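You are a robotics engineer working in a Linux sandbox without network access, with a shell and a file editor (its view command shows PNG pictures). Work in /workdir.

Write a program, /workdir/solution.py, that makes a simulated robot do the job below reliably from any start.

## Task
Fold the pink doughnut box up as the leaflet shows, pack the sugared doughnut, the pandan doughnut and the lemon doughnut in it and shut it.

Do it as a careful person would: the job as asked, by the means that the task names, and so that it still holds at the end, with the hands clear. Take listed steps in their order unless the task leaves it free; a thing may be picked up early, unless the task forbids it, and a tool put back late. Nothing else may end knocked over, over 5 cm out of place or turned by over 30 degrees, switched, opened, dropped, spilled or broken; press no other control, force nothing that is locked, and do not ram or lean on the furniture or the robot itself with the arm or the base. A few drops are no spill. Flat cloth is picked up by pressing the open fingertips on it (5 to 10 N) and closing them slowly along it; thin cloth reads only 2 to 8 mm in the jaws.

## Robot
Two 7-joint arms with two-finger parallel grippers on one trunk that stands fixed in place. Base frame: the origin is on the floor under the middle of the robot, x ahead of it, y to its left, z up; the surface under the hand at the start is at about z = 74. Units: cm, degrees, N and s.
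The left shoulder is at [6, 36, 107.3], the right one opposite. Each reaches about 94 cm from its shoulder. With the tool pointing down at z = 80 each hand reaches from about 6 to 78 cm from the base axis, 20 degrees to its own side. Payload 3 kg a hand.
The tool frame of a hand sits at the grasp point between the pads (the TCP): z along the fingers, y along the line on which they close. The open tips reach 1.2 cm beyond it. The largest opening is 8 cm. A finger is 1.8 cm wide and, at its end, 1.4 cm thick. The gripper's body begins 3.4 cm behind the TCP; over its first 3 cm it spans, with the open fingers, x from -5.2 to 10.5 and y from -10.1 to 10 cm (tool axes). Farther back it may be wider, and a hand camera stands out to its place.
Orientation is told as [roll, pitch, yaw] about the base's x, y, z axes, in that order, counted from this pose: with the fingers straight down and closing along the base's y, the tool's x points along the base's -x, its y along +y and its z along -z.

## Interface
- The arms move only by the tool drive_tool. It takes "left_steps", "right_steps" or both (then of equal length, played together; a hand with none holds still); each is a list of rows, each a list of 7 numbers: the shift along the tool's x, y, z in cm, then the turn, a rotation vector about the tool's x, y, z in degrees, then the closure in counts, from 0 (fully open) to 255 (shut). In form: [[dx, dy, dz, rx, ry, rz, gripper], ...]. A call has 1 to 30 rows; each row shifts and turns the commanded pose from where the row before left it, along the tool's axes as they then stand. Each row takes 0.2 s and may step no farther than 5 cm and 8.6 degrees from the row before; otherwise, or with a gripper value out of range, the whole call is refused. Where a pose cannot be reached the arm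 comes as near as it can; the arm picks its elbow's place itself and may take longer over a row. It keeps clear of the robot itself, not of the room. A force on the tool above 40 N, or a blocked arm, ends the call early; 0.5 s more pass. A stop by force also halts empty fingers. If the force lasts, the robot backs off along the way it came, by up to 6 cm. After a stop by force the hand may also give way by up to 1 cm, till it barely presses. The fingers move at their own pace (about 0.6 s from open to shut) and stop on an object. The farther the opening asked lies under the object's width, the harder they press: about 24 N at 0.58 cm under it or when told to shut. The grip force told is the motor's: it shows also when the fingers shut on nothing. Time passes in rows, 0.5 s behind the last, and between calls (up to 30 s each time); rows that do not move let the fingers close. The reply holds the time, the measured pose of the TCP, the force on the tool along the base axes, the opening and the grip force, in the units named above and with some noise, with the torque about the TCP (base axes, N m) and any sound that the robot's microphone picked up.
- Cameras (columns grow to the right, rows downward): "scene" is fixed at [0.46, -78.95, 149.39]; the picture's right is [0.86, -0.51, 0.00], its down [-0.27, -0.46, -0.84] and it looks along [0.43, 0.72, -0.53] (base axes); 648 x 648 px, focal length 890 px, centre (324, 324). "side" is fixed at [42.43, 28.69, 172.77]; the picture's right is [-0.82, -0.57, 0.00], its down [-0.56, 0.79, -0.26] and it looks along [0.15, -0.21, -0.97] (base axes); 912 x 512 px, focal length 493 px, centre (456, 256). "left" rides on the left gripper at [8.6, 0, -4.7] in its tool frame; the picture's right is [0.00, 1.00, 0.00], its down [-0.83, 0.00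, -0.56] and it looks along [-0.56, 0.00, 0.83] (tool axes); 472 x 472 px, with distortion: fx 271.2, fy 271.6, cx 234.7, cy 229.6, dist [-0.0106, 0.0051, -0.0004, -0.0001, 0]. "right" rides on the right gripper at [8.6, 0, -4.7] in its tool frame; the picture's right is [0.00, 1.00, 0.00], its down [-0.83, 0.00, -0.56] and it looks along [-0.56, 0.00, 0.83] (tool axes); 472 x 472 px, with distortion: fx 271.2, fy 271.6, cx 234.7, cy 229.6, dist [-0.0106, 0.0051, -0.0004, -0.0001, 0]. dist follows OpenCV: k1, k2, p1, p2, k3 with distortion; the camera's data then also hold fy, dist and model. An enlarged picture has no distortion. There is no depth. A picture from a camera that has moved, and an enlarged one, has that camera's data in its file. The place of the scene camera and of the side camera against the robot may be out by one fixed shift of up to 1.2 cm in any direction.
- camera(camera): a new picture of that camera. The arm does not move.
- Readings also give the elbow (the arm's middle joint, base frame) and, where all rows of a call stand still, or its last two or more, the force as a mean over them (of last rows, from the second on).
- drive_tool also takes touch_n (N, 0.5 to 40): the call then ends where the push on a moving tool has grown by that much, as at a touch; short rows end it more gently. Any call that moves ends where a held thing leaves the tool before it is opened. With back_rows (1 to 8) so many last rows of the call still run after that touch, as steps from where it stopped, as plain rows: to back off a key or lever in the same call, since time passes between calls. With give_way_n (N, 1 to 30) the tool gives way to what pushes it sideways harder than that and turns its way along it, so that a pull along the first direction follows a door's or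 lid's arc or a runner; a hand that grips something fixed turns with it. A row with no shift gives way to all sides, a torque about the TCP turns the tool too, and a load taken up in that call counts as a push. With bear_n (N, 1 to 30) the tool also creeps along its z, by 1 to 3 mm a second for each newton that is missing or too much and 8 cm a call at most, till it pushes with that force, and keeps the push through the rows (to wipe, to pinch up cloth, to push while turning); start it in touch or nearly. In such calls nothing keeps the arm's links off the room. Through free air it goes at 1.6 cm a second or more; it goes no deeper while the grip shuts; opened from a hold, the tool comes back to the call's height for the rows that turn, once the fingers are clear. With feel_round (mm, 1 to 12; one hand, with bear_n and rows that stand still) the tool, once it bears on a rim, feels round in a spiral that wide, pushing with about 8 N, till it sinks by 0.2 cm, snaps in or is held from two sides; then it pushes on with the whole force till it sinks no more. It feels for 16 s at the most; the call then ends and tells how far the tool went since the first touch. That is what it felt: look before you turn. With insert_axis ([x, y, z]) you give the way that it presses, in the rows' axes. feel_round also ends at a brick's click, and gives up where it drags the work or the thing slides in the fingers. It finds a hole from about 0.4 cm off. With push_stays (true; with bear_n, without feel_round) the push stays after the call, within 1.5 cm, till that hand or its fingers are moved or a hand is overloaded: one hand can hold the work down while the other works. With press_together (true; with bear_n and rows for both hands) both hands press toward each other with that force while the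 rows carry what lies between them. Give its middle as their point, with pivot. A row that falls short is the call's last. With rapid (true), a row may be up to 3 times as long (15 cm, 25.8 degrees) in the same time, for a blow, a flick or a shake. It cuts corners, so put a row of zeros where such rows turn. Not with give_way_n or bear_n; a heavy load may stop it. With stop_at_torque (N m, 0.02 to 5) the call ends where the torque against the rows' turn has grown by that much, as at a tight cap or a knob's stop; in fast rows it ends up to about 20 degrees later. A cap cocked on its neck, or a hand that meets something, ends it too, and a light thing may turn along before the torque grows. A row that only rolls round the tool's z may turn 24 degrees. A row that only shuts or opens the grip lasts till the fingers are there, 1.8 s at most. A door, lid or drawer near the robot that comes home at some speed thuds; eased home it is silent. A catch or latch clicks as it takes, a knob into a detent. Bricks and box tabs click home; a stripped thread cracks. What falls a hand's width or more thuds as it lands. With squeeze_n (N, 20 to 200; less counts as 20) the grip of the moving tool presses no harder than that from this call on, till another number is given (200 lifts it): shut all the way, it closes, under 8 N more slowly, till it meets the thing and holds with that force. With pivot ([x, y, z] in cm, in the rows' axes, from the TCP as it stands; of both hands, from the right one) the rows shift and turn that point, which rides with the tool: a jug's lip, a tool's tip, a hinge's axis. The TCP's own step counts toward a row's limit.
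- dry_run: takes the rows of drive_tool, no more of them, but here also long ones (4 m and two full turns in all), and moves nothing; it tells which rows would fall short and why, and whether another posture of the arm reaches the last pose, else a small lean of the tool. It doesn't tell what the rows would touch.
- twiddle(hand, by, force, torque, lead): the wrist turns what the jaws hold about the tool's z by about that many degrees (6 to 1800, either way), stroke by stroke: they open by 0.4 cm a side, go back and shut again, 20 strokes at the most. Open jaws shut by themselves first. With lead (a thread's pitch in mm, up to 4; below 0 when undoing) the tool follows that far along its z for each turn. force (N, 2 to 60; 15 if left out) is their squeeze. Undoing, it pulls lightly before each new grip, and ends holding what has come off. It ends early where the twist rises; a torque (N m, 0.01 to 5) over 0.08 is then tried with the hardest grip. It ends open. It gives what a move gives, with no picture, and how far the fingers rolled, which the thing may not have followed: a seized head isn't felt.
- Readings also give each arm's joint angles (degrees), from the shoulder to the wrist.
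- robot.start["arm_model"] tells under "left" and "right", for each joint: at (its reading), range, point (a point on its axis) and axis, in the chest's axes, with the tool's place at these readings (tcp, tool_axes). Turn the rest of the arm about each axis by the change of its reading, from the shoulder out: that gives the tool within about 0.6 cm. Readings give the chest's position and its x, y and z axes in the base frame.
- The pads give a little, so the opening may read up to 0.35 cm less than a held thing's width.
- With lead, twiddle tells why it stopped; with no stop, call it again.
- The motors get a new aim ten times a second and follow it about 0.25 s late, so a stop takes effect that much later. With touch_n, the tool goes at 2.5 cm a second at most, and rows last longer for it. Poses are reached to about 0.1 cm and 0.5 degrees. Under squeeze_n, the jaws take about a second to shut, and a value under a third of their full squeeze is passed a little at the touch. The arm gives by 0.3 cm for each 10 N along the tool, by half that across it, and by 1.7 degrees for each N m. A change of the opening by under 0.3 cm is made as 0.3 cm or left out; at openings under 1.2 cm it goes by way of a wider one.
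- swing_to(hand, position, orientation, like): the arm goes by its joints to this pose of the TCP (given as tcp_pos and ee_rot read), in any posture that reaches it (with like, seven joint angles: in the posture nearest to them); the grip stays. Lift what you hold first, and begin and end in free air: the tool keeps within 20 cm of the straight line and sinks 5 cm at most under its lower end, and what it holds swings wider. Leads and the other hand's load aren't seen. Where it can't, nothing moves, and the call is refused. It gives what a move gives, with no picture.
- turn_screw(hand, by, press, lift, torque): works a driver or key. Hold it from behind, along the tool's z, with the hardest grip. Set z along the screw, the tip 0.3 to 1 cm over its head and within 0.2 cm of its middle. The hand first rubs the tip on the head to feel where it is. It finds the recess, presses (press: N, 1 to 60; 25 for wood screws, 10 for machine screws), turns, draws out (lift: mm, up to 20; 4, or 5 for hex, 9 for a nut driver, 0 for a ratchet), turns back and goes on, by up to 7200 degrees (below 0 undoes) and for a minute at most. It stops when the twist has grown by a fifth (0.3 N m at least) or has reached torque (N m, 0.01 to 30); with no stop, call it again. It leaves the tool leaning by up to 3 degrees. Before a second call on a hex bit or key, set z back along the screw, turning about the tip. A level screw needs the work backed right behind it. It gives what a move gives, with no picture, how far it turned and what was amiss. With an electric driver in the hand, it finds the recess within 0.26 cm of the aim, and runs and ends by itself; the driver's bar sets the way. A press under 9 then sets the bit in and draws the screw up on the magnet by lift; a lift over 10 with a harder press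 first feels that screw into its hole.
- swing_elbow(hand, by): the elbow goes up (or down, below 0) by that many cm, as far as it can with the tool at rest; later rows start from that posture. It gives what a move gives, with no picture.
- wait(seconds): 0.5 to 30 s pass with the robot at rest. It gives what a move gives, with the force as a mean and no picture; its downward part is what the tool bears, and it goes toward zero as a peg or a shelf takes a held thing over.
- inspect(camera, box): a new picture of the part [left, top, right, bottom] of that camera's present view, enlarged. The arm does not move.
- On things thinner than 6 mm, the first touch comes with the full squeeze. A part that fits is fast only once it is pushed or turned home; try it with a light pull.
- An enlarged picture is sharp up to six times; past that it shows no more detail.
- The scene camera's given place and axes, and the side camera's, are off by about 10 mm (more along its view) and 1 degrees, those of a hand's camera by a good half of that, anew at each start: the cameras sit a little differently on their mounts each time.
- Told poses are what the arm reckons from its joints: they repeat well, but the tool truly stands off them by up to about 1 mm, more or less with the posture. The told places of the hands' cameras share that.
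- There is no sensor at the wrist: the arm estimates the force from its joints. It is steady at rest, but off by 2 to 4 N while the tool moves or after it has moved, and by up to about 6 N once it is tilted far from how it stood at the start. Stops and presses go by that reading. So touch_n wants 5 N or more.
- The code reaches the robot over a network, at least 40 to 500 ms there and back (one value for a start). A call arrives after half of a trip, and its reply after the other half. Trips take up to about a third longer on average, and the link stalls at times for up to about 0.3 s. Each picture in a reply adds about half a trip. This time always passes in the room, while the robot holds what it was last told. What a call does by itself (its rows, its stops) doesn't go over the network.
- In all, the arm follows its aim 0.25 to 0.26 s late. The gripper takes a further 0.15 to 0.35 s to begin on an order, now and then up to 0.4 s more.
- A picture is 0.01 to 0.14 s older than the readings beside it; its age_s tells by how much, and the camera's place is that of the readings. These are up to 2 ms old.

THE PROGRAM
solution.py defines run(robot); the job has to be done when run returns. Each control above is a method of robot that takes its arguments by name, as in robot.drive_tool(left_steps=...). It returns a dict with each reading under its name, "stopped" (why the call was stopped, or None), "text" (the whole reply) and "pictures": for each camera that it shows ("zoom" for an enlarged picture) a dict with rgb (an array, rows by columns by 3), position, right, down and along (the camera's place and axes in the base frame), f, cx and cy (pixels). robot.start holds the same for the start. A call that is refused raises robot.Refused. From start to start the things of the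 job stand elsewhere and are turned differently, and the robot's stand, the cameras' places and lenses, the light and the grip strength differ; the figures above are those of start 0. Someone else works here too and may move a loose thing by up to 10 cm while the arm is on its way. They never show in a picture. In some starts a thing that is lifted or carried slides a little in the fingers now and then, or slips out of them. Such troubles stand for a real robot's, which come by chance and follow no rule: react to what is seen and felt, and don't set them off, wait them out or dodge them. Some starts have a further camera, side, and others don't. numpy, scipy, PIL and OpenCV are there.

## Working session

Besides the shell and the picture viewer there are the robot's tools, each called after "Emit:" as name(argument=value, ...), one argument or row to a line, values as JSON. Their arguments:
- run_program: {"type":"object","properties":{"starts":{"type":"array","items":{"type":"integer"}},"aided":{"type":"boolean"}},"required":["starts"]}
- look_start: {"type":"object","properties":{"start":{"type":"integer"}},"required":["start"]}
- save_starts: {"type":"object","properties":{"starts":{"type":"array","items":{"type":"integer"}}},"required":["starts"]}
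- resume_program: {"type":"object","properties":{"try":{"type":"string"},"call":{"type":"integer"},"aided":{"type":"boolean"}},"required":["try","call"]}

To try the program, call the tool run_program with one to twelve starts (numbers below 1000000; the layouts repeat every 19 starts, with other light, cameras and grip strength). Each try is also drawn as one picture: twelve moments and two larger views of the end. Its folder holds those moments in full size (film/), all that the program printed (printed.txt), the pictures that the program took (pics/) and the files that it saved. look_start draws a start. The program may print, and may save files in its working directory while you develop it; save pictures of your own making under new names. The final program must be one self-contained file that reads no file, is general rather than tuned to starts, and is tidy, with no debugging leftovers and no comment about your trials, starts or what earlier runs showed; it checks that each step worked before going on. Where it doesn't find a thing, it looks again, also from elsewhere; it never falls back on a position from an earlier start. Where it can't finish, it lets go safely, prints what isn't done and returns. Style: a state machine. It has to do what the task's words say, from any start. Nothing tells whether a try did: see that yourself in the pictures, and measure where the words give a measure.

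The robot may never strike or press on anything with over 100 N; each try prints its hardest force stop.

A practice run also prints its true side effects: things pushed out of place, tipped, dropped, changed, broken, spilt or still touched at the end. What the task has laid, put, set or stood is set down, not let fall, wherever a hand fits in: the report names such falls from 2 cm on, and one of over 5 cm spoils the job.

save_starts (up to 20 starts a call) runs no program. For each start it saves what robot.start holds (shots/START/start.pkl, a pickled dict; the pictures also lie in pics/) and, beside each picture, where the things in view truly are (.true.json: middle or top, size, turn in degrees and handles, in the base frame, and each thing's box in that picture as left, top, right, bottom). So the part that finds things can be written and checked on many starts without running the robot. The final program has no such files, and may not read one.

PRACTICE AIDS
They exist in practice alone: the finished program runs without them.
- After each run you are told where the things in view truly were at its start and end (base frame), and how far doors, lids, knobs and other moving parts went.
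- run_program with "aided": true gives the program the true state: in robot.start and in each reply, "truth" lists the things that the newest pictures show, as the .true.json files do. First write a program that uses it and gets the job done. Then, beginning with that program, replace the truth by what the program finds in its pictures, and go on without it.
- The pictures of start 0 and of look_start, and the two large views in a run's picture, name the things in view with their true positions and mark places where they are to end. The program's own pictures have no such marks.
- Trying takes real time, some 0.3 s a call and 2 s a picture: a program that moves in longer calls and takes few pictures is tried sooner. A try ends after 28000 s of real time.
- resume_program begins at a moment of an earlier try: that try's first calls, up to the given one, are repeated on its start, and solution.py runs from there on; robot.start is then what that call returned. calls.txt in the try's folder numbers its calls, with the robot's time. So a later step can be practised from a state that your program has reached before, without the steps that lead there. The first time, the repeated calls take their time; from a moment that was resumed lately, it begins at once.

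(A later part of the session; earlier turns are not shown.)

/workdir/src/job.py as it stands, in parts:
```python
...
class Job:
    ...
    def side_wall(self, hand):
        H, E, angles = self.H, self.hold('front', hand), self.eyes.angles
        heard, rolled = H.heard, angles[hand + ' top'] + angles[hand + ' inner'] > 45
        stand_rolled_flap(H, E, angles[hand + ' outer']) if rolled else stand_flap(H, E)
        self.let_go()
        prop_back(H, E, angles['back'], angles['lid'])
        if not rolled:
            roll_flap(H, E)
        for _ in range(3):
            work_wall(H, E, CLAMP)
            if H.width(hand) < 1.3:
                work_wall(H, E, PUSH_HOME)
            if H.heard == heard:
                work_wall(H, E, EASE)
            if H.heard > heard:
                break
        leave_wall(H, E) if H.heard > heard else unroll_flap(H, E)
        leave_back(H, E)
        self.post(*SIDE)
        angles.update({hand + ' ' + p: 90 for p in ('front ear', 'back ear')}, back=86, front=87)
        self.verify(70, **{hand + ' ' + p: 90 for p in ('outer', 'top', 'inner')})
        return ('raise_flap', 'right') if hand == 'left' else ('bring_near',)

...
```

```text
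truly, at the start (base frame, cm): pink doughnut box middle [40.0, 4.5, 74.1], turned -85.0 degrees; sugared doughnut middle [48.2, -31.3, 76.3], turned -24.0 degrees; pink doughnut box inside top [40.4, 4.6, 74.3], turned -85.0 degrees; pandan doughnut middle [51.9, -23.3, 76.3], turned -24.0 degrees; lemon doughnut middle [55.5, -15.2, 76.3], turned -24.0 degrees; pink doughnut box back wall middle [48.9, 5.4, 74.1], turned to -0.0 degrees (shut 90.0, open 0.0); pink doughnut box lid middle [57.6, 6.2, 74.1], turned to -0.0 degrees (shut 90.0, open 0.0); pink doughnut box left back ear middle [47.5, 18.3, 74.1], turned to 0.0 degrees (shut 90.0, open 0.0); pink doughnut box right back ear middle [49.9, -7.6, 74.1], turned to 0.0 degrees (shut 90.0, open 0.0); pink doughnut box left lid wing middle [56.4, 18.3, 74.1], turned to 0.0 degrees (shut 90.0, open 0.0); pink doughnut box right lid wing middle [58.7, -5.8, 74.1], turned to 0.0 degrees (shut 90.0, open 0.0); pink doughnut box left outer wall middle [38.6, 18.6, 74.1], turned to -0.0 degrees (shut 90.0, open 0.0); pink doughnut box right outer wall middle [41.3, -9.5, 74.1], turned to -0.0 degrees (shut 90.0, open 0.0); pink doughnut box front wall middle [31.1, 3.7, 74.1], turned to 0.0 degrees (shut 90.0, open 0.0); pink doughnut box tuck flap middle [65.9, 7.0, 74.1], turned to -0.0 degrees (shut 90.0, open 0.0); pink doughnut box left wall top middle [38.3, 22.1, 74.1], turned to 0.0 degrees (shut 90.0, open 0.0)
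truly, at the end (base frame, cm): pink doughnut box middle [46.6, 34.2, 79.8], turned -101.0 degrees; sugared doughnut middle [48.7, -31.3, 76.3], turned -27.0 degrees; pink doughnut box inside top [46.8, 34.2, 79.4], turned -101.0 degrees; pandan doughnut middle [52.7, -23.5, 76.3], turned -27.0 degrees; lemon doughnut middle [56.7, -15.6, 76.3], turned -27.0 degrees; pink doughnut box right front ear middle [47.6, 23.3, 82.9], turned to 90.0 degrees (shut 90.0, open 0.0); pink doughnut box left front ear middle [51.7, 43.9, 82.9], turned to 89.5 degrees (shut 90.0, open 0.0); pink doughnut box right inner wall middle [47.9, 14.7, 79.8], turned to 7.8 degrees (shut 90.0, open 0.0); pink doughnut box right wall top middle [45.1, 16.8, 79.8], turned to 41.5 degrees (shut 90.0, open 0.0); pink doughnut box right outer wall middle [44.7, 20.3, 79.8], turned to 14.5 degrees (shut 90.0, open 0.0); pink doughnut box left outer wall middle [52.0, 44.2, 79.8], turned to 89.6 degrees (shut 90.0, open 0.0); pink doughnut box front wall middle [49.8, 33.5, 85.4], turned to 91.2 degrees (shut 90.0, open 0.0); pink doughnut box left inner wall middle [51.9, 43.5, 79.8], turned to 86.7 degrees (shut 90.0, open 0.0); pink doughnut box left wall top middle [55.1, 43.2, 79.8], turned to 92.6 degrees (shut 90.0, open 0.0); pink doughnut box right back ear middle [47.5, 22.9, 76.6], turned to 81.0 degrees (shut 90.0, open 0.0); pink doughnut box left back ear middle [51.8, 43.9, 76.7], turned to 89.5 degrees (shut 90.0, open 0.0)
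truly, parts that move: pink doughnut box back wall turns from 90 (shut) to 0 (open) degrees: -0 at the start, -0 to 145.1 on the way, 90.3 at the end; pink doughnut box lid turns from 90 (shut) to 0 (open) degrees: -0 at the start, -2.4 to 29.3 on the way, -0.1 at the end; pink doughnut box left back ear turns from 90 (shut) to 0 (open) degrees: 0 at the start, -20.7 to 128.5 on the way, 89.5 at the end; pink doughnut box right back ear turns from 90 (shut) to 0 (open) degrees: 0 at the start, -20.7 to 137.2 on the way, 81 at the end; pink doughnut box left lid wing turns from 90 (shut) to 0 (open) degrees: 0 at the start, -4.3 to 0.5 on the way, 0.1 at the end; pink doughnut box right lid wing turns from 90 (shut) to 0 (open) degrees: 0 at the start, 0 to 76.9 on the way, 38.5 at the end; pink doughnut box left outer wall turns from 90 (shut) to 0 (open) degrees: -0 at the start, -0 to 90.4 on the way, 89.6 at the end; pink doughnut box right outer wall turns from 90 (shut) to 0 (open) degrees: -0 at the start, -2.4 to 84.3 on the way, 14.5 at the end
raise_front: the panel "front" stands at -0 degrees
side_wall right: the panel "right outer" stands at 14 degrees
side_wall right: stopped in row 5 (left hand): the force on the tool passed its limit at 47 N (the readings are from after the stop); the commanded pose is now the measured one
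side_wall right: stopped in row 5 (left hand): the force on the tool passed its limit at 52 N (the readings are from after the stop); the commanded pose is now the measured one
Not done: side_wall right and all that comes after it.

start 31: the program ran to its end; ended at 803 s after 358 calls; force stops 0; side effects: none; picture: runs/072_start31/film.png
truly, at the start (base frame, cm): pink doughnut box middle [43.5, 17.6, 74.1], turned -135.0 degrees; sugared doughnut middle [46.6, -13.6, 76.3], turned -122.0 degrees; pink doughnut box inside top [43.8, 17.4, 74.3], turned -135.0 degrees; pandan doughnut middle [54.1, -18.4, 76.3], turned -122.0 degrees; lemon doughnut middle [61.5, -23.1, 76.3], turned -122.0 degrees; pink doughnut box left outer wall middle [53.4, 27.6, 74.1], turned to -0.0 degrees (shut 90.0, open 0.0); pink doughnut box left back ear middle [58.9, 20.7, 74.1], turned to 0.0 degrees (shut 90.0, open 0.0); pink doughnut box back wall middle [49.8, 11.3, 74.1], turned to -0.0 degrees (shut 90.0, open 0.0); serving board middle [54.1, -18.4, 74.6], turned -122.0 degrees; pink doughnut box left wall top middle [56.0, 30.2, 74.1], turned to 0.0 degrees (shut 90.0, open 0.0); pink doughnut box left front ear middle [46.4, 33.0, 74.1], turned to -0.0 degrees (shut 90.0, open 0.0); pink doughnut box front wall middle [37.2, 23.9, 74.1], turned to 0.0 degrees (shut 90.0, open 0.0); pink doughnut box left inner wall middle [58.4, 32.7, 74.1], turned to 0.0 degrees (shut 90.0, open 0.0); pink doughnut box left lid wing middle [64.5, 13.7, 74.1], turned to 0.0 degrees (shut 90.0, open 0.0); pink doughnut box lid middle [56.0, 5.2, 74.1], turned to -0.0 degrees (shut 90.0, open 0.0); pink doughnut box right back ear middle [40.5, 2.2, 74.1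], turned to 0.0 degrees (shut 90.0, open 0.0)
truly, at the end (base frame, cm): pink doughnut box middle [49.0, 23.6, 74.1], turned -93.0 degrees; sugared doughnut middle [46.6, -13.6, 76.3], turned -122.0 degrees; pink doughnut box inside top [49.4, 23.5, 74.3], turned -93.0 degrees; pandan doughnut middle [54.1, -18.4, 76.3], turned -122.0 degrees; lemon doughnut middle [61.5, -23.1, 76.3], turned -122.0 degrees; pink doughnut box right lid wing middle [53.1, 11.2, 86.1], turned to 4.7 degrees (shut 90.0, open 0.0); pink doughnut box left lid wing middle [54.6, 35.4, 86.1], turned to 1.4 degrees (shut 90.0, open 0.0); pink doughnut box tuck flap middle [53.1, 23.3, 94.5], turned to 0.3 degrees (shut 90.0, open 0.0); pink doughnut box left inner wall middle [49.7, 35.6, 80.6], turned to 61.4 degrees (shut 90.0, open 0.0); pink doughnut box left wall top middle [49.8, 38.7, 79.3], turned to 52.3 degrees (shut 90.0, open 0.0); pink doughnut box right wall top middle [48.5, 13.1, 80.8], turned to 69.6 degrees (shut 90.0, open 0.0); pink doughnut box lid middle [54.0, 23.3, 86.1], turned to 4.8 degrees (shut 90.0, open 0.0); pink doughnut box right inner wall middle [48.5, 13.5, 77.7], turned to 108.3 degrees (shut 90.0, open 0.0); pink doughnut box right outer wall middle [48.4, 12.7, 77.4], turned to 89.8 degrees (shut 90.0, open 0.0); pink doughnut box left outer wall middle [49.7, 36.6, 76.6], turned to 47.7 degrees (shut 90.0, open 0.0); pink doughnut box left front ear middle [46.4, 34.2, 77.3], turned to 89.1 degrees (shut 90.0, open 0.0)
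truly, parts that move: pink doughnut box left outer wall turns from 90 (shut) to 0 (open) degrees: -0 at the start, -0 to 90.4 on the way, 47.7 at the end; pink doughnut box left back ear turns from 90 (shut) to 0 (open) degrees: 0 at the start, -23.5 to 137.9 on the way, 87.3 at the end; pink doughnut box back wall turns from 90 (shut) to 0 (open) degrees: -0 at the start, -0 to 146.1 on the way, 91 at the end; pink doughnut box left wall top turns from 90 (shut) to 0 (open) degrees: 0 at the start, 0 to 98.6 on the way, 52.3 at the end; pink doughnut box left front ear turns from 90 (shut) to 0 (open) degrees: -0 at the start, -10 to 157.3 on the way, 89.1 at the end; pink doughnut box front wall turns from 90 (shut) to 0 (open) degrees: 0 at the start, 0 to 141.1 on the way, 89.8 at the end; pink doughnut box left inner wall turns from 90 (shut) to 0 (open) degrees: 0 at the start, 0 to 107.1 on the way, 61.4 at the end; pink doughnut box left lid wing turns from 90 (shut) to 0 (open) degrees: 0 at the start, -3.7 to 3.1 on the way, 1.4 at the end
side_wall right: the panel "right top" stands at 70 degrees
side_wall right: a pose is out of reach
side_wall right: a pose is out of reach
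Not done: side_wall right and all that comes after it.

start 35: the program ran to its end; ended at 1192 s after 521 calls; force stops 3, the hardest at 44 N; side effects: none; picture: runs/072_start35/film.png
truly, at the start (base frame, cm): pink doughnut box middle [44.9, 26.6, 74.1], turned -117.0 degrees; sugared doughnut middle [47.6, -18.9, 76.3], turned 41.0 degrees; pink doughnut box inside top [45.3, 26.4, 74.3], turned -117.0 degrees; pandan doughnut middle [41.9, -12.3, 76.3], turned 41.0 degrees; lemon doughnut middle [36.1, -5.6, 76.3], turned 41.0 degrees; serving board middle [41.9, -12.3, 74.6], turned 41.0 degrees; pink doughnut box left back ear middle [58.6, 34.3, 74.1], turned to 0.0 degrees (shut 90.0, open 0.0); pink doughnut box back wall middle [52.9, 22.6, 74.1], turned to -0.0 degrees (shut 90.0, open 0.0); pink doughnut box left outer wall middle [51.2, 39.2, 74.1], turned to -0.0 degrees (shut 90.0, open 0.0); pink doughnut box left lid wing middle [66.1, 29.5, 74.1], turned to 0.0 degrees (shut 90.0, open 0.0); pink doughnut box lid middle [60.7, 18.7, 74.1], turned to -0.0 degrees (shut 90.0, open 0.0); pink doughnut box left wall top middle [52.8, 42.4, 74.1], turned to 0.0 degrees (shut 90.0, open 0.0); pink doughnut box left inner wall middle [54.4, 45.6, 74.1], turned to 0.0 degrees (shut 90.0, open 0.0); pink doughnut box left front ear middle [42.9, 42.2, 74.1], turned to -0.0 degrees (shut 90.0, open 0.0); pink doughnut box front wall middle [37.0, 30.6, 74.1], turned to 0.0 degrees (shut 90.0, open 0.0); pink doughnut box right back ear middle [46.9, 11.1, 74.1], turned to 0.0 degrees (shut 90.0, open 0.0)
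truly, at the end (base frame, cm): pink doughnut box middle [49.9, 20.2, 74.1], turned -90.0 degrees; sugared doughnut middle [51.5, 20.3, 75.4], turned 40.0 degrees; pandan doughnut middle [47.9, 24.5, 75.4], turned 40.0 degrees; lemon doughnut middle [48.0, 16.1, 75.4], turned 40.0 degrees; pink doughnut box left wall top middle [50.0, 30.7, 80.6], turned to 90.9 degrees (shut 90.0, open 0.0); pink doughnut box right wall top middle [49.8, 9.7, 80.7], turned to 80.5 degrees (shut 90.0, open 0.0); pink doughnut box left lid wing middle [50.1, 29.9, 78.0], turned to 91.5 degrees (shut 90.0, open 0.0); pink doughnut box left outer wall middle [50.0, 31.1, 77.4], turned to 89.6 degrees (shut 90.0, open 0.0); pink doughnut box right lid wing middle [50.0, 11.0, 78.1], turned to 100.4 degrees (shut 90.0, open 0.0); pink doughnut box right outer wall middle [49.8, 9.4, 77.4], turned to 89.6 degrees (shut 90.0, open 0.0); pink doughnut box right inner wall middle [49.8, 10.1, 77.6], turned to 98.8 degrees (shut 90.0, open 0.0); pink doughnut box left inner wall middle [50.0, 30.4, 77.4], turned to 88.4 degrees (shut 90.0, open 0.0); pink doughnut box left front ear middle [46.8, 30.8, 77.3], turned to 89.5 degrees (shut 90.0, open 0.0); pink doughnut box left back ear middle [53.1, 30.7, 77.2], turned to 89.5 degrees (shut 90.0, open 0.0); pink doughnut box right back ear middle [52.9, 9.7, 77.2], turned to 89.5 degrees (shut 90.0, open 0.0); pink doughnut box lid middle [49.9, 20.2, 80.4], turned to 91.2 degrees (shut 90.0, open 0.0)
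truly, parts that move: pink doughnut box left back ear turns from 90 (shut) to 0 (open) degrees: 0 at the start, -21.1 to 136.9 on the way, 89.5 at the end; pink doughnut box back wall turns from 90 (shut) to 0 (open) degrees: -0 at the start, -0 to 145.2 on the way, 91.1 at the end; pink doughnut box left outer wall turns from 90 (shut) to 0 (open) degrees: -0 at the start, -0 to 90.3 on the way, 89.6 at the end; pink doughnut box left lid wing turns from 90 (shut) to 0 (open) degrees: 0 at the start, -2.6 to 153.1 on the way, 91.5 at the end; pink doughnut box lid turns from 90 (shut) to 0 (open) degrees: -0 at the start, -74.7 to 91.2 on the way, 91.2 at the end; pink doughnut box left wall top turns from 90 (shut) to 0 (open) degrees: 0 at the start, -0.1 to 98.8 on the way, 90.9 at the end; pink doughnut box left inner wall turns from 90 (shut) to 0 (open) degrees: 0 at the start, 0 to 111.7 on the way, 88.4 at the end; pink doughnut box left front ear turns from 90 (shut) to 0 (open) degrees: -0 at the start, -14.3 to 153.7 on the way, 89.5 at the end
raise_front: the panel "front" stands at 0 degrees
front_wall: a pose is out of reach
side_wall right: stopped in row 23 (right hand): the force on the tool passed its limit at 44 N (the readings are from after the stop); the commanded pose is now the measured one
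The box is folded, packed and shut.

start 3: the program ran to its end; ended at 1107 s after 464 calls; force stops 1, the hardest at 40 N; side effects: none; picture: runs/072_start3/film.png
truly, at the start (base frame, cm): pink doughnut box middle [46.8, 15.1, 74.1], turned -56.0 degrees; sugared doughnut middle [38.3, -23.2, 76.3], turned -63.0 degrees; pink doughnut box inside top [47.2, 15.3, 74.3], turned -56.0 degrees; pandan doughnut middle [46.1, -19.2, 76.3], turned -63.0 degrees; lemon doughnut middle [53.9, -15.2, 76.3], turned -63.0 degrees; pink doughnut box back wall middle [54.2, 20.1, 74.1], turned to -0.0 degrees (shut 90.0, open 0.0); serving board middle [46.1, -19.2, 74.6], turned -63.0 degrees; pink doughnut box right back ear middle [61.4, 9.3, 74.1], turned to 0.0 degrees (shut 90.0, open 0.0); pink doughnut box right outer wall middle [54.8, 3.4, 74.1], turned to -0.0 degrees (shut 90.0, open 0.0); pink doughnut box lid middle [61.4, 25.0, 74.1], turned to -0.0 degrees (shut 90.0, open 0.0); pink doughnut box front wall middle [39.5, 10.1, 74.1], turned to 0.0 degrees (shut 90.0, open 0.0); pink doughnut box right wall top middle [56.8, 0.5, 74.1], turned to 0.0 degrees (shut 90.0, open 0.0); pink doughnut box right lid wing middle [68.2, 15.0, 74.1], turned to 0.0 degrees (shut 90.0, open 0.0); pink doughnut box left back ear middle [46.8, 30.8, 74.1], turned to 0.0 degrees (shut 90.0, open 0.0); pink doughnut box right front ear middle [46.9, -0.6, 74.1], turned to -0.0 degrees (shut 90.0, open 0.0); yellow t-shirt middle [72.0, -42.2, 77.6], its own corners (two of the hem, then the upper outer ends) [[80.0, -42.2, 74.2], [72.7, -43.3, 74.2], [67.3, -33.0, 74.1], [77.5, -50.5, 74.1]], the middle of its top edge [63.7, -40.9, 74.5], 19%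 lying open
truly, at the end (base frame, cm): pink doughnut box middle [50.1, 20.8, 74.1], turned -88.0 degrees; pink doughnut box inside top [50.5, 20.8, 74.3], turned -88.0 degrees; pandan doughnut middle [48.0, 24.8, 75.4], turned -62.0 degrees; pink doughnut box left wall top middle [49.7, 31.3, 80.7], turned to 86.4 degrees (shut 90.0, open 0.0); pink doughnut box right wall top middle [50.4, 10.3, 80.7], turned to 87.8 degrees (shut 90.0, open 0.0); pink doughnut box left lid wing middle [49.8, 30.4, 78.1], turned to 92.7 degrees (shut 90.0, open 0.0); pink doughnut box right lid wing middle [50.4, 11.6, 78.2], turned to 101.4 degrees (shut 90.0, open 0.0); pink doughnut box left outer wall middle [49.7, 31.6, 77.4], turned to 89.6 degrees (shut 90.0, open 0.0); pink doughnut box right outer wall middle [50.4, 9.9, 77.4], turned to 89.6 degrees (shut 90.0, open 0.0); pink doughnut box left inner wall middle [49.8, 30.9, 77.5], turned to 93.0 degrees (shut 90.0, open 0.0); pink doughnut box right inner wall middle [50.4, 10.6, 77.5], turned to 91.5 degrees (shut 90.0, open 0.0); pink doughnut box left back ear middle [52.8, 31.4, 77.2], turned to 89.5 degrees (shut 90.0, open 0.0); pink doughnut box right front ear middle [47.2, 10.2, 77.3], turned to 89.5 degrees (shut 90.0, open 0.0); pink doughnut box left front ear middle [46.6, 31.2, 77.3], turned to 89.5 degrees (shut 90.0, open 0.0); pink doughnut box right back ear middle [53.5, 10.4, 77.2], turned to 89.5 degrees (shut 90.0, open 0.0); pink doughnut box lid middle [50.1, 20.8, 80.5], turned to 90.1 degrees (shut 90.0, open 0.0)
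truly, parts that move: pink doughnut box back wall turns from 90 (shut) to 0 (open) degrees: -0 at the start, -0 to 144.5 on the way, 91.1 at the end; pink doughnut box right back ear turns from 90 (shut) to 0 (open) degrees: 0 at the start, -19.3 to 139 on the way, 89.5 at the end; pink doughnut box right outer wall turns from 90 (shut) to 0 (open) degrees: -0 at the start, -2.7 to 90.4 on the way, 89.6 at the end; pink doughnut box lid turns from 90 (shut) to 0 (open) degrees: -0 at the start, -74.9 to 90.1 on the way, 90.1 at the end; pink doughnut box front wall turns from 90 (shut) to 0 (open) degrees: 0 at the start, 0 to 144.8 on the way, 89.2 at the end; pink doughnut box right wall top turns from 90 (shut) to 0 (open) degrees: 0 at the start, -0.6 to 98.2 on the way, 87.8 at the end; pink doughnut box right lid wing turns from 90 (shut) to 0 (open) degrees: 0 at the start, 0 to 170.6 on the way, 101.4 at the end; pink doughnut box left back ear turns from 90 (shut) to 0 (open) degrees: 0 at the start, -19.3 to 134.1 on the way, 89.5 at the end
pack lemon: the lemon doughnut has slipped out of the fingers
The box is folded, packed and shut.

start 18: the program ran to its end; ended at 1152 s after 482 calls; force stops 2, the hardest at 40 N; side effects: none; picture: runs/072_start18/film.png
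truly, at the start (base frame, cm): pink doughnut box middle [50.6, 24.2, 74.1], turned -56.0 degrees; sugared doughnut middle [51.1, -20.0, 76.3], turned -26.0 degrees; pink doughnut box inside top [50.9, 24.4, 74.3], turned -56.0 degrees; pandan doughnut middle [54.9, -12.1, 76.3], turned -26.0 degrees; lemon doughnut middle [58.7, -4.2, 76.3], turned -26.0 degrees; serving board middle [54.9, -12.1, 74.6], turned -26.0 degrees; pink doughnut box right inner wall middle [62.4, 6.6, 74.1], turned to 0.0 degrees (shut 90.0, open 0.0); pink doughnut box left outer wall middle [42.8, 35.9, 74.1], turned to -0.0 degrees (shut 90.0, open 0.0); pink doughnut box front wall middle [43.2, 19.3, 74.1], turned to 0.0 degrees (shut 90.0, open 0.0); pink doughnut box left front ear middle [36.1, 30.1, 74.1], turned to -0.0 degrees (shut 90.0, open 0.0); yellow t-shirt middle [77.0, -37.2, 77.6], its own corners (two of the hem, then the upper outer ends) [[85.0, -37.2, 74.2], [77.7, -38.3, 74.2], [72.3, -28.0, 74.1], [82.5, -45.5, 74.1]], the middle of its top edge [68.7, -35.9, 74.5], 19% lying open; pink doughnut box left wall top middle [40.8, 38.9, 74.1], turned to 0.0 degrees (shut 90.0, open 0.0); pink doughnut box back wall middle [58.0, 29.1, 74.1], turned to -0.0 degrees (shut 90.0, open 0.0); pink doughnut box left back ear middle [50.7, 39.9, 74.1], turned to 0.0 degrees (shut 90.0, open 0.0); pink doughnut box right wall top middle [60.4, 9.5, 74.1], turned to 0.0 degrees (shut 90.0, open 0.0); pink doughnut box left inner wall middle [38.8, 41.8, 74.1], turned to 0.0 degrees (shut 90.0, open 0.0)
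truly, at the end (base frame, cm): pink doughnut box middle [49.8, 20.3, 74.1], turned -89.0 degrees; sugared doughnut middle [51.4, 20.2, 75.4], turned -25.0 degrees; pandan doughnut middle [47.8, 24.4, 75.4], turned -25.0 degrees; lemon doughnut middle [48.0, 16.1, 75.4], turned -44.0 degrees; pink doughnut box left wall top middle [49.6, 30.8, 80.7], turned to 87.7 degrees (shut 90.0, open 0.0); pink doughnut box right wall top middle [50.0, 9.7, 80.7], turned to 86.6 degrees (shut 90.0, open 0.0); pink doughnut box left lid wing middle [49.8, 29.9, 78.0], turned to 92.6 degrees (shut 90.0, open 0.0); pink doughnut box right lid wing middle [50.1, 10.6, 78.0], turned to 92.0 degrees (shut 90.0, open 0.0); pink doughnut box left outer wall middle [49.6, 31.1, 77.4], turned to 89.6 degrees (shut 90.0, open 0.0); pink doughnut box right outer wall middle [50.0, 9.4, 77.4], turned to 89.6 degrees (shut 90.0, open 0.0); pink doughnut box left inner wall middle [49.7, 30.4, 77.5], turned to 91.7 degrees (shut 90.0, open 0.0); pink doughnut box right inner wall middle [50.0, 10.1, 77.5], turned to 92.8 degrees (shut 90.0, open 0.0); pink doughnut box left back ear middle [52.7, 30.8, 77.2], turned to 89.5 degrees (shut 90.0, open 0.0); pink doughnut box left front ear middle [46.5, 30.7, 77.3], turned to 89.5 degrees (shut 90.0, open 0.0); pink doughnut box lid middle [49.8, 20.3, 80.4], turned to 91.2 degrees (shut 90.0, open 0.0); serving board middle [54.9, -12.1, 74.6], turned -26.0 degrees
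truly, parts that move: pink doughnut box right inner wall turns from 90 (shut) to 0 (open) degrees: 0 at the start, 0 to 109.9 on the way, 92.8 at the end; pink doughnut box left outer wall turns from 90 (shut) to 0 (open) degrees: -0 at the start, -0 to 90.3 on the way, 89.6 at the end; pink doughnut box front wall turns from 90 (shut) to 0 (open) degrees: 0 at the start, 0 to 144.8 on the way, 89.2 at the end; pink doughnut box left front ear turns from 90 (shut) to 0 (open) degrees: -0 at the start, -19.2 to 155.2 on the way, 89.5 at the end; pink doughnut box left wall top turns from 90 (shut) to 0 (open) degrees: 0 at the start, 0 to 98 on the way, 87.7 at the end; pink doughnut box back wall turns from 90 (shut) to 0 (open) degrees: -0 at the start, -0 to 146.4 on the way, 91.2 at the end; pink doughnut box left back ear turns from 90 (shut) to 0 (open) degrees: 0 at the start, -24.5 to 129.6 on the way, 89.5 at the end; pink doughnut box right wall top turns from 90 (shut) to 0 (open) degrees: 0 at the start, -0.6 to 99.4 on the way, 86.6 at the end
raise_front: the panel "front" stands at 1 degrees
The box is folded, packed and shut.
```

```bash
cd /workdir; for s in 23 26 30 46 21 31 35 3 18; do echo "== $s"; grep -E '^[0-9]+ side_wall/(stand_flap|prop_back|roll_flap|leave_wall|unroll)|click|PRINT side' runs/072_start$s/log.txt | sed -E 's/J\([^)]*\)//g; s/ t[0-9]+ [LR]\([^)]*\)F\([^)]*\)w[0-9.]+//; s/side_wall\///; s/^ +! ([0-9]+).*(click.*)/\1 CLICK/' | grep -E '=|CLICK|PRINT' | cut -c1-90 | tr '\n' '|' | cut -c1-900; echo; done
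```

```text
== 23
206 stand_flap box(0.0,0.0,0.1)y0 Linner=7 Louter=28 Ltop=12|207 stand_flap box(-0.0,-0.1,0.1)y0 LbackE=91 Linner=14 Louter=90 Ltop=45|210 prop_back box(0.2,-0.1,0.1)y0 Linner=10|211 prop_back box(0.2,-0.6,0.1)y-3 Ltop=49 Rwing=2|213 roll_flap box(0.7,-0.6,0.1)y-3 Ltop=97|227 CLICK|262 stand_flap box(0.0,0.0,0.2)y0 Rinner=7 Rtop=15|263 stand_flap box(-0.1,-0.1,0.2)y1 RbackE=90 Rinner=14 Router=90 Rtop=46 Rwing=162|266 prop_back box(-0.3,-0.1,0.1)y0 Rinner=10 Rtop=48|267 prop_back box(-0.3,-1.2,0.1)y8 Rwing=170|269 roll_flap box(-0.7,-1.2,0.1)y8 Rtop=98 Rwing=102|270 roll_flap box(-0.6,-1.6,0.1)y10 Rinner=8 Rwing=118|301 CLICK|303 leave_wall box(-0.4,-0.3,0.1)y8 lid=2|

== 26
207 stand_flap box(0.0,0.0,0.1)y0 Linner=5 Louter=30 Ltop=11|208 stand_flap box(-0.0,-0.1,0.1)y0 LbackE=94 Linner=14 Louter=90 Ltop=46|211 prop_back box(0.3,-0.0,0.1)y0 LbackE=89 Louter=88 Ltop=51|212 prop_back box(0.3,-0.4,0.1)y-3 Linner=9 Rwing=2|214 roll_flap box(0.6,-0.4,0.1)y-3 Ltop=98|215 roll_flap box(-0.1,-0.5,0.1)y-3 back=88 Louter=90|245 CLICK|281 stand_flap box(-0.1,-0.0,0.1)y1 Rinner=6 Rtop=10|282 stand_flap box(-0.3,-0.0,0.1)y0 RbackE=90 Rinner=13 Router=90 Rtop=44 Rwing=6|288 roll_flap box(-1.4,-0.7,0.1)y5 Rtop=98|289 roll_flap box(-0.2,-0.8,0.1)y5 Rinner=7|336 CLICK|340 leave_wall box(-0.4,-0.3,0.1)y5 back=91 lid=2|

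== 30
174 stand_flap box(0.1,-0.0,0.1)y0 LbackE=93 Linner=14 Louter=90 Ltop=45|177 prop_back box(0.3,-0.0,0.1)y0 LbackE=91 Linner=10 Ltop=49|180 roll_flap box(0.7,-0.1,0.1)y-1 Ltop=96|181 roll_flap box(0.1,-0.2,0.1)y-1 back=89 Linner=8|PRINT side_wall left: the panel "left top" stands at 69 degrees|PRINT side_wall left: the panel "left top" stands at 70 degrees|332 prop_back box(1.4,0.1,0.1)y1 Linner=70 Ltop=52|PRINT side_wall left: stopped in row 8 (left hand): the force on the tool passed its limit|

== 46
178 stand_flap box(0.1,-0.0,0.1)y0 LbackE=93 Linner=14 Louter=90 Ltop=47|181 prop_back box(0.3,-0.0,0.1)y0 LbackE=89 Linner=11 Ltop=50|184 roll_flap box(0.7,-0.5,0.1)y-4 Ltop=96|185 roll_flap box(0.1,-0.5,0.1)y-4 Linner=9|216 CLICK|218 leave_wall box(-0.1,0.5,0.1)y-5 Rwing=1|252 stand_flap box(0.0,0.0,0.1)y0 Rinner=5 Rtop=11|253 stand_flap box(-0.1,-0.0,0.2)y0 RbackE=90 Rinner=14 Router=90 Rtop=45 Rwing=162|256 prop_back box(-0.4,-0.0,0.1)y-1 Rinner=10 Rtop=47|257 prop_back box(-0.4,-1.3,0.1)y8 Rwing=170|259 roll_flap box(-0.6,-1.2,0.1)y7 Rtop=96 Rwing=102|260 roll_flap box(-0.6,-1.4,0.1)y9 Router=88 Rtop=98 Rwing=117|290 CLICK|294 leave_wall box(-0.4,-0.3,0.1)y8 lid=2|

== 21
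206 stand_flap box(0.0,0.0,0.2)y0 back=74|208 stand_flap box(0.1,-0.0,0.1)y0 LbackE=93 Linner=14 Louter=90 Ltop=45|211 prop_back box(0.3,-0.0,0.1)y0 LbackE=90 Linner=10|212 prop_back box(0.3,-0.4,0.1)y-3 Rwing=3|214 roll_flap box(0.8,-0.4,0.1)y-3 Ltop=97|215 roll_flap box(-0.1,-0.4,0.1)y-4 back=87|246 CLICK|283 stand_flap box(-4.6,-0.1,0.5)y0t1 RbackE=89 Router=84 Rwing=77|286 prop_back box(-13.3,-5.8,4.2)y-9t47 Router=49|289 roll_flap box(-13.5,-5.9,4.3)y-9t47 Rinner=21 Router=9 Rtop=61|PRINT side_wall right: the panel "right outer" stands at 14 degrees|PRINT side_wall right: stopped in row 5 (left hand): the force on the tool passed its limi|PRINT side_wall right: stopped in row 5 (left hand): the force on the tool passed its limi|

== 31
173 stand_flap box(0.0,0.0,0.1)y0 Linner=6 Louter=28 Ltop=13|174 stand_flap box(0.0,0.0,0.2)y0 LbackE=92 Linner=14 Louter=90 Ltop=45|177 prop_back box(0.2,-0.1,0.1)y0 Linner=10 Ltop=48|178 prop_back box(0.3,-0.4,0.1)y-3 LbackE=90 Rwing=3|180 roll_flap box(0.8,-0.4,0.1)y-3 Linner=15 Ltop=92|181 roll_flap box(-0.0,-0.5,0.1)y-3 back=87 Linner=10|263 stand_flap box(0.0,0.0,0.1)y0 Linner=75 Louter=84 Ltop=56 Rinner=4 Rtop=10|264 stand_flap box(0.0,-0.1,0.1)y0 Linner=79 Ltop=52 RbackE=90 Rinner=14 Router=90 Rtop=46|267 prop_back box(-0.3,-0.1,0.1)y-1 LbackE=82|268 prop_back box(-0.4,-0.6,0.1)y2 LbackE=86 Lwing=3|270 roll_flap box(-1.0,-0.6,0.1)y3 Rinner=16 Rtop=92|271 roll_flap box(0.0,-0.6,0.1)y3 Rinner=13|320 unroll_flap box(-0.4,-0.4,0.1)y2 Louter=48 lid=6|PRINT side_wall right: the panel "right top" stands at 70 degrees|PRINT side_wall right: a pose is out of reach|PRINT side_wall right: a

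== 35
219 stand_flap box(0.1,-0.1,0.1)y0 LbackE=92 Linner=14 Louter=90 Ltop=46|222 prop_back box(0.3,-0.1,0.1)y0 LbackE=90|223 prop_back box(0.3,-0.5,0.1)y-3 Linner=9 Ltop=51|225 roll_flap box(0.8,-0.5,0.1)y-3 Ltop=97|226 roll_flap box(0.1,-0.5,0.1)y-3 back=87|276 CLICK|312 stand_flap box(-1.4,0.1,0.4)y2t1 RbackE=86 Router=67 Rtop=9 Rwing=35|PRINT side_wall right: stopped in row 23 (right hand): the force on the tool passed its li|328 stand_flap box(0.0,0.0,0.1)y0 Router=30 Rtop=8|329 stand_flap box(-0.1,0.1,0.2)y0 RbackE=90 Rinner=14 Router=90 Rtop=44 Rwing=163|332 prop_back box(-0.4,0.1,0.1)y0 Rinner=10|333 prop_back box(-0.5,-0.4,0.1)y3 Lwing=1 Rwing=168|335 roll_flap box(-1.0,-0.4,0.1)y3 Rtop=98 Rwing=101|336 roll_flap box(-0.8,-0.6,0.1)y5 Rwing=117|365 CLICK|369 leave_wall box(-0.4,0.6,0.1)y3 lid=2 Rwing=101|

== 3
175 stand_flap box(0.0,0.0,0.2)y0 Louter=36|176 stand_flap box(0.0,0.0,0.1)y0 LbackE=93 Linner=14 Louter=90 Ltop=46|179 prop_back box(0.3,-0.1,0.1)y0 LbackE=89 Linner=10|180 prop_back box(0.2,-0.7,0.1)y-4 Rwing=2|182 roll_flap box(0.8,-0.7,0.1)y-4 Ltop=98|183 roll_flap box(0.2,-0.7,0.1)y-5 Linner=8|231 CLICK|235 leave_wall box(-0.1,0.5,0.1)y-6 tuck=0|269 stand_flap box(0.0,0.0,0.2)y0 Rinner=4 Rtop=10|270 stand_flap box(-0.1,-0.1,0.2)y0 RbackE=90 Rinner=14 Router=90 Rtop=44 Rwing=161|273 prop_back box(-0.3,-0.1,0.1)y0 Rinner=11|274 prop_back box(-0.4,-1.2,0.1)y8 Lwing=1 Rwing=171|276 roll_flap box(-0.7,-1.3,0.1)y8 Rtop=98 Rwing=102|277 roll_flap box(-0.3,-1.5,0.1)y11 RfrontE=90 Router=88 Rwing=117|284 CLICK|292 leave_wall box(-0.1,-0.5,0.1)y8 lid=3 Rwing=102|

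== 18
201 stand_flap box(0.0,0.0,0.1)y0 LbackE=94 Linner=14 Louter=90 Ltop=46|204 prop_back box(0.3,-0.0,0.1)y0 LbackE=89 Linner=10 Louter=88 Ltop=50 tuck=0|207 roll_flap box(0.7,-0.3,0.1)y-2 Ltop=98|208 roll_flap box(0.1,-0.3,0.1)y-2 back=89 LfrontE=90 Linner=8|231 CLICK|270 stand_flap box(0.0,0.0,0.2)y0 RbackE=90 Rinner=13 Router=90 Rtop=46|273 prop_back box(-0.2,-0.0,0.1)y0 Rinner=10 Rtop=48|274 prop_back box(-0.2,-0.4,0.1)y2 Lwing=2|276 roll_flap box(-0.8,-0.4,0.1)y3 Router=88 Rtop=98|322 CLICK|324 leave_wall box(-0.3,-0.0,0.1)y2 back=91|
```

```bash
cd /workdir; f(){ ./w $1 $2 $3 170 | grep -v -E 't[0-9]+ +(box\S*)? *$' | sed -E 's/work_wall //; s/ t[0-9]+ / /'; }; f 072_start30 180 236; echo; f 072_start23 213 228; echo; f 072_start18 276 324
```

```text
180 roll_flap L(-10.9,-0.8,7.2)F(0,2,1)w8.0 box(0.7,-0.1,0.1)y-1 Ltop=96
181 roll_flap L(-8.9,-0.8,7.2)F(-1,1,-1)w4.2 back=89 Linner=8
182 L(-9.0,-0.7,4.2)F(1,0,2)w3.8 box(0.2,-0.1,0.1)y-2 Linner=44 Ltop=99
184 L(-9.6,-0.7,4.0)F(1,1,-1)w2.6 box(0.2,-0.2,0.1)y-2 Linner=58
186 L(-10.0,-0.6,4.1)F(-1,0,0)w1.8 Linner=83 Ltop=84
188 L(-10.3,-0.6,4.2)F(1,1,2)w0.9 box(0.3,-0.0,0.2)y-1 Linner=109 Ltop=71
190 L(-10.3,-0.7,4.1)F(0,1,-2)w0.9 box(0.3,0.1,0.2)y0 
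191  Ltop=69
192 L(-10.3,-0.6,3.8)F(2,-5,18)w1.0 
194 L(-10.3,-0.6,3.8)F(-0,-1,16)w2.2 
196 L(-10.0,-0.7,4.1)F(0,0,-2)w2.6 box(0.4,0.1,0.1)y-1 
198 L(-9.0,-0.6,4.1)F(1,-0,-2)w3.8 box(0.4,0.1,0.1)y-1 
200 L(-9.0,-0.6,4.1)F(1,-0,-2)w3.8 box(0.4,0.1,0.1)y-1 
202 L(-9.5,-0.6,3.9)F(2,-0,-2)w2.6 box(0.7,-0.0,0.1)y-1 
204 L(-10.0,-0.6,4.0)F(1,-0,-2)w1.5 box(0.7,-0.0,0.1)y-1 
206 L(-10.4,-0.7,4.1)F(1,-0,-1)w0.9 box(0.3,0.1,0.2)y-1 
208 L(-10.3,-0.6,4.1)F(0,1,-2)w1.0 box(0.3,0.1,0.2)y-1 
210 L(-10.3,-0.5,3.8)F(4,-2,18)w1.0 box(0.3,0.1,0.2)y-1 
212 L(-10.4,-0.6,3.8)F(2,-0,15)w2.2 box(0.3,0.1,0.2)y-1 
214 L(-9.9,-0.6,4.1)F(3,0,-1)w2.6 box(0.4,0.1,0.1)y-1 
216 L(-9.0,-0.6,4.1)F(2,1,-2)w3.8 box(0.4,0.1,0.1)y-1 
218 L(-9.0,-0.6,4.1)F(2,1,-2)w3.8 box(0.4,0.1,0.1)y-1 
220 L(-9.5,-0.6,3.9)F(1,1,-2)w2.6 box(0.5,0.1,0.1)y-1 
222 L(-10.0,-0.6,4.0)F(2,0,-2)w1.5 box(0.7,0.1,0.1)y-1 
224 L(-10.3,-0.6,4.1)F(2,-0,-1)w0.9 box(0.3,0.1,0.2)y-1 Linner=112
226 L(-10.3,-0.6,4.1)F(2,1,-1)w1.1 Linner=108
228 L(-10.3,-0.5,3.8)F(3,-2,18)w1.0 box(0.3,0.1,0.1)y-1 
230 L(-10.4,-0.5,3.8)F(3,-1,16)w2.2 box(0.3,0.1,0.2)y-1 
232 L(-10.0,-0.6,4.1)F(2,-1,-2)w2.6 box(0.3,0.1,0.1)y-1 
234 L(-9.0,-0.6,4.2)F(1,-1,-2)w3.8 box(0.3,0.1,0.1)y-1 
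236 unroll_flap L(-19.7,-1.9,12.2)F(1,-0,-3)w6.0 box(0.3,0.1,0.1)y-1 

213 roll_flap L(-10.8,-1.1,7.2)F(-2,2,1)w8.0 box(0.7,-0.6,0.1)y-3 Ltop=97
214 roll_flap L(-8.8,-1.1,7.2)F(-1,3,-1)w4.2 box(0.2,-0.6,0.1)y-4 
215 L(-8.8,-0.9,4.2)F(0,2,1)w3.8 box(0.3,-0.6,0.1)y-4 back=87 Linner=44
217 L(-9.4,-0.9,4.0)F(-0,1,1)w2.5 box(0.4,-0.6,0.1)y-3 Linner=59
219 L(-9.8,-0.9,4.2)F(0,0,1)w1.8 box(0.3,-0.3,0.2)y-2 back=89 Linner=86 Ltop=82
220  box(0.3,-0.3,0.1)y-2 Linner=88
221 L(-10.2,-0.9,4.3)F(-1,1,-0)w0.9 box(0.3,-0.1,0.2)y0 Linner=109 Ltop=71
223 L(-10.2,-0.8,4.1)F(-1,1,-0)w0.9 box(0.3,-0.1,0.2)y-1 Linner=101 Ltop=79
225 L(-10.2,-0.8,4.1)F(-1,-6,29)w0.9 box(0.3,-0.1,0.2)y-1 
227 L(-10.2,-0.9,3.5)F(1,-2,12)w2.2 box(0.3,-0.1,0.2)y-1 Linner=86 Ltop=93
   ! 227 heard: click, click

276 roll_flap R(11.0,-1.0,7.3)F(0,2,2)w8.0 box(-0.8,-0.4,0.1)y3 Router=88 Rtop=98
277 roll_flap R(9.0,-1.1,7.2)F(0,1,2)w4.1 box(0.0,-0.4,0.1)y3 
278 R(9.1,-0.9,4.1)F(-1,0,4)w3.8 box(-0.1,-0.4,0.1)y3 RfrontE=91 Rinner=44 Router=90
280 R(9.6,-0.8,3.9)F(-0,0,1)w2.5 box(-0.2,-0.3,0.1)y3 Rinner=60
282 R(10.1,-0.8,4.0)F(1,1,2)w2.1 box(0.1,-0.3,0.2)y2 Rinner=70 Rtop=93
283  box(0.1,-0.3,0.2)y2 Rinner=72 Rtop=91
284 R(10.4,-0.9,4.1)F(0,0,2)w2.0 box(0.3,-0.3,0.2)y2 Rinner=77 Rtop=88
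286 R(10.1,-0.9,4.1)F(0,1,1)w2.6 box(0.3,-0.3,0.2)y2 Rinner=71
288 R(9.1,-0.9,4.1)F(0,1,1)w3.8 box(-0.2,-0.3,0.1)y2 Rinner=62 Router=88 Rtop=84
290 R(9.1,-0.9,4.1)F(-0,1,1)w3.8 box(-0.2,-0.3,0.2)y2 
292 R(9.6,-0.8,3.9)F(-1,1,2)w2.6 box(-0.2,-0.3,0.1)y3 Rinner=71 Rtop=88
294 R(10.1,-0.9,4.0)F(-0,0,3)w1.9 box(0.0,-0.3,0.2)y2 Rinner=82 Rtop=84
295  box(0.0,-0.3,0.2)y2 Rinner=84 Rtop=82
296 R(10.4,-0.9,4.1)F(0,0,2)w1.3 box(0.0,-0.2,0.2)y2 Rinner=104 Router=90 Rtop=70
297  box(0.0,-0.2,0.2)y2 Rinner=108
298 R(10.4,-0.9,4.0)F(-0,-0,1)w0.9 
   ! 298 stopped in row 1 (right hand): the held thing left the tool
299 L(-12.6,0.3,14.2)F(2,-0,-1)w8.0 R(10.4,-0.8,4.0)F(-0,-1,2)w0.9 
301 R(10.3,-0.7,4.0)F(6,-4,21)w0.9 
302  Rtop=72
303 R(10.2,-0.8,3.8)F(2,-3,15)w2.2 Rtop=69 Rwing=0
305 R(10.0,-0.8,4.0)F(0,1,2)w2.6 box(0.2,-0.1,0.2)y2 Rinner=84 Rtop=76
307 R(9.0,-0.8,4.0)F(-1,1,1)w3.8 box(-0.4,-0.0,0.1)y2 Rinner=78 Router=88 Rtop=70
309 R(9.0,-0.8,4.0)F(-1,0,2)w3.8 box(-0.4,-0.0,0.1)y2 
311 R(9.6,-0.8,3.8)F(-0,1,1)w2.6 box(-0.3,-0.0,0.2)y3 Rinner=86 Rtop=74
313 R(10.1,-0.8,3.9)F(0,1,1)w1.6 box(-0.2,-0.0,0.2)y2 Rinner=96
315 R(10.4,-0.8,4.0)F(-0,0,0)w0.9 Rinner=110 Router=90 Rtop=70
317 R(10.4,-0.8,4.0)F(-0,0,0)w0.9 
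319 R(10.4,-0.8,3.9)F(-1,1,1)w0.9 box(-0.2,0.1,0.2)y2 
   ! 319 stopped in row 2 (right hand): the held thing left the tool
320 L(-12.6,0.2,14.2)F(1,0,-1)w8.0 R(10.3,-0.8,3.8)F(4,-3,18)w0.9 box(-0.3,0.2,0.2)y1 
322 R(10.2,-0.8,3.6)F(-0,-1,11)w2.2 box(-0.2,0.1,0.1)y2 Rinner=92 Rtop=88
   ! 322 heard: click, click
324 leave_wall R(24.0,-3.1,16.0)F(0,0,0)w3.0 box(-0.3,-0.0,0.1)y2 back=91
```

```bash
cd /workdir; ./w 072_start1 40 58 230 J | cut -c1-230; ./w 072_start31 323 340 230 J; ./w 072_start30 318 336 200; grep -h -B1 'out of reach' runs/072_start35/log.txt | cut -c1-220
```

```text
40 press t66 L(-3.9,9.2,2.5)F(-1,1,0)w8.0J(31,38,-25,116,32,57,-177) 
41 press t68 L(-4.0,9.3,1.8)F(2,-5,17)w8.0J(30,39,-24,116,32,57,-177) 
42 press t69 L(-4.0,9.3,1.8)F(2,-8,23)w8.0J(30,39,-24,115,32,57,-177) 
43 at_front t72 R(22.2,-4.6,26.6)F(1,-0,0)w0.0J(38,2,23,126,-1,52,45) 
   ! 43 right hand out of reach, approached as far as the arm can: row 10 (row 10: the arm would meet the other arm; short by 0.6 cm and 3.0 degrees)
PRINT front_wall: a pose is out of reach
44 withdraw t74 L(-4.0,9.3,1.8)F(2,-7,23)w8.0J(30,39,-24,115,32,57,-177) 
45 withdraw t75 L(-6.3,11.7,8.2)F(1,2,1)w8.0J(30,35,-28,111,28,65,-174) 
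46 withdraw t77 R(22.2,-4.6,26.6)F(-1,-0,1)w0.0J(38,2,23,126,-1,52,45) 
47 withdraw t78 R(22.2,-4.7,34.7)F(-1,0,-0)w0.0J(38,-3,23,120,1,64,43) 
48 withdraw t82 L(-18.8,-9.0,34.2)F(1,1,-1)w8.0J(17,-28,-33,141,-16,64,-95) 
49 withdraw t85 R(19.0,8.9,35.0)F(1,1,1)w8.0J(34,7,15,108,-2,66,-41) 
52 approach t90 L(-3.8,9.1,5.6)F(0,1,-0)w8.0J(33,34,-28,117,30,60,-176) 
54 press t91 L(-3.7,9.1,2.5)F(1,1,3)w8.0J(32,38,-26,116,32,57,-177) 
55 press t93 L(-3.7,9.1,1.8)F(4,-7,23)w8.0J(31,39,-25,116,32,57,-177) 
56 press t94 L(-3.7,9.1,1.8)F(4,-7,26)w8.0J(31,39,-25,116,32,57,-177) 
57 at_front t98 R(22.1,-4.2,27.0)F(-1,1,-0)w0.0J(41,2,19,126,-1,52,43) 
   ! 57 right hand out of reach, approached as far as the arm can: row 10 (row 10: the arm would meet the other arm; short by 1.1 cm and 5.0 degrees)
PRINT front_wall: a pose is out of reach
58 withdraw t99 L(-3.7,9.1,1.8)F(5,-7,26)w8.0J(31,39,-25,116,32,57,-177) 
323 settle* t756 R(21.0,0.8,35.1)F(2,2,-2)w8.0J(18,4,24,111,-2,65,-47) box(-0.4,-0.4,0.1)y2 
PRINT side_wall right: the panel "right top" stands at 70 degrees
326 withdraw t757 L(-21.1,0.0,35.0)F(0,1,1)w8.0J(12,-22,-22,137,-9,64,-94) 
327 withdraw t758 R(21.0,-0.0,34.9)F(2,1,-1)w8.0J(18,5,25,110,-2,66,-47) 
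330 approach t761 L(-5.4,-7.6,10.7)F(0,1,3)w7.0J(49,-2,-40,161,50,25,-127) 
333 pinch_front t764 L(-5.3,-5.8,5.0)F(1,1,3)w0.3J(47,16,-34,152,74,30,-146) front=90
334 pinch_front t766 L(-5.3,-5.8,5.0)F(2,-1,13)w0.3J(47,16,-34,152,74,30,-146) 
336 stand_rolled_flap t769 R(14.3,-1.5,16.3)F(-0,0,-2)w6.5J(32,22,16,117,-17,39,61) 
   ! 336 right hand out of reach, approached as far as the arm can: row 16 (row 16: the arm would meet the other arm; short by 0.6 cm and 0.0 degrees)
PRINT side_wall right: a pose is out of reach
337 withdraw t770 R(14.3,-1.5,16.3)F(1,0,-2)w6.5J(32,22,16,117,-17,38,61) 
338 withdraw t771 R(14.3,-1.5,16.3)F(0,0,-2)w6.5J(32,22,16,117,-17,38,61) 
   ! 338 right hand out of reach, approached as far as the arm can: row 1 (row 1: the arm would meet the other arm; short by 2.0 cm and 0.0 degrees)
339 withdraw t772 L(-5.3,-5.6,5.0)F(2,1,3)w3.5J(47,16,-34,152,74,30,-146) 
340 withdraw t774 L(-8.1,-5.6,12.2)F(1,-0,2)w3.5J(46,-4,-42,159,40,28,-123) 
318 withdraw t786 L(-21.0,-0.8,35.0)F(1,0,-1)w8.0 
319 withdraw t787 R(21.0,0.8,35.0)F(1,-2,0)w8.0 
322 approach t791 R(5.4,-7.5,10.7)F(-1,-0,-1)w7.0 
325 pinch_front t794 R(5.4,-5.7,5.2)F(-0,-1,-2)w0.3 front=90
326 pinch_front t796 R(5.3,-5.7,5.2)F(1,-2,2)w0.3 
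328 stand_rolled_flap t800 L(-10.1,-2.0,14.0)F(1,0,-2)w6.5 
329 stand_rolled_flap t804 L(-8.9,-1.0,7.2)F(-3,1,-2)w4.1 
330 let_go t806 R(5.5,-5.6,5.2)F(0,-1,-1)w3.5 front=85 Linner=66
331 let_go t808 R(8.1,-5.7,11.8)F(-0,-1,-1)w3.5 box(1.4,0.1,0.1)y1 LbackE=89 LfrontE=88 Louter=79 Ltop=56
332 prop_back t810 R(12.5,5.3,14.4)F(1,-1,1)w8.0 box(1.4,0.1,0.1)y1 Linner=70 Ltop=52
333 prop_back t812 R(12.5,0.8,14.3)F(1,0,-0)w8.0 box(1.4,-0.1,0.1)y-1 
334 prop_back t817  box(1.4,-0.1,0.1)y-1 
335 work_wall t819 L(-8.8,-0.7,6.3)F(-0,-0,2)w3.8 box(1.1,-0.1,0.1)y-1 Linner=90 Louter=84 Ltop=41
   ! 335 stopped in row 8 (left hand): the force on the tool passed its limit at 48 N 
PRINT side_wall left: stopped in row 8 (left hand): the force on the tool passed its limit at 48 N 
336 withdraw t820 L(-8.9,-0.9,6.4)F(-1,-0,-1)w3.8 box(1.0,-0.1,0.1)y-1 Linner=87 Ltop=43
69 front_wall/at_front t111 R(22.4,-5.3,26.2)F(0,-0,0)w0.0J(34,-2,27,131,1,50,48) box(0.0,0.0,0.2)y0 
   ! 69 right hand out of reach, approached as far as the arm can: row 11 (row 11: the arm would meet the other arm; short by 1.4 cm and 6.0 degrees)
PRINT front_wall: a pose is out of reach
```

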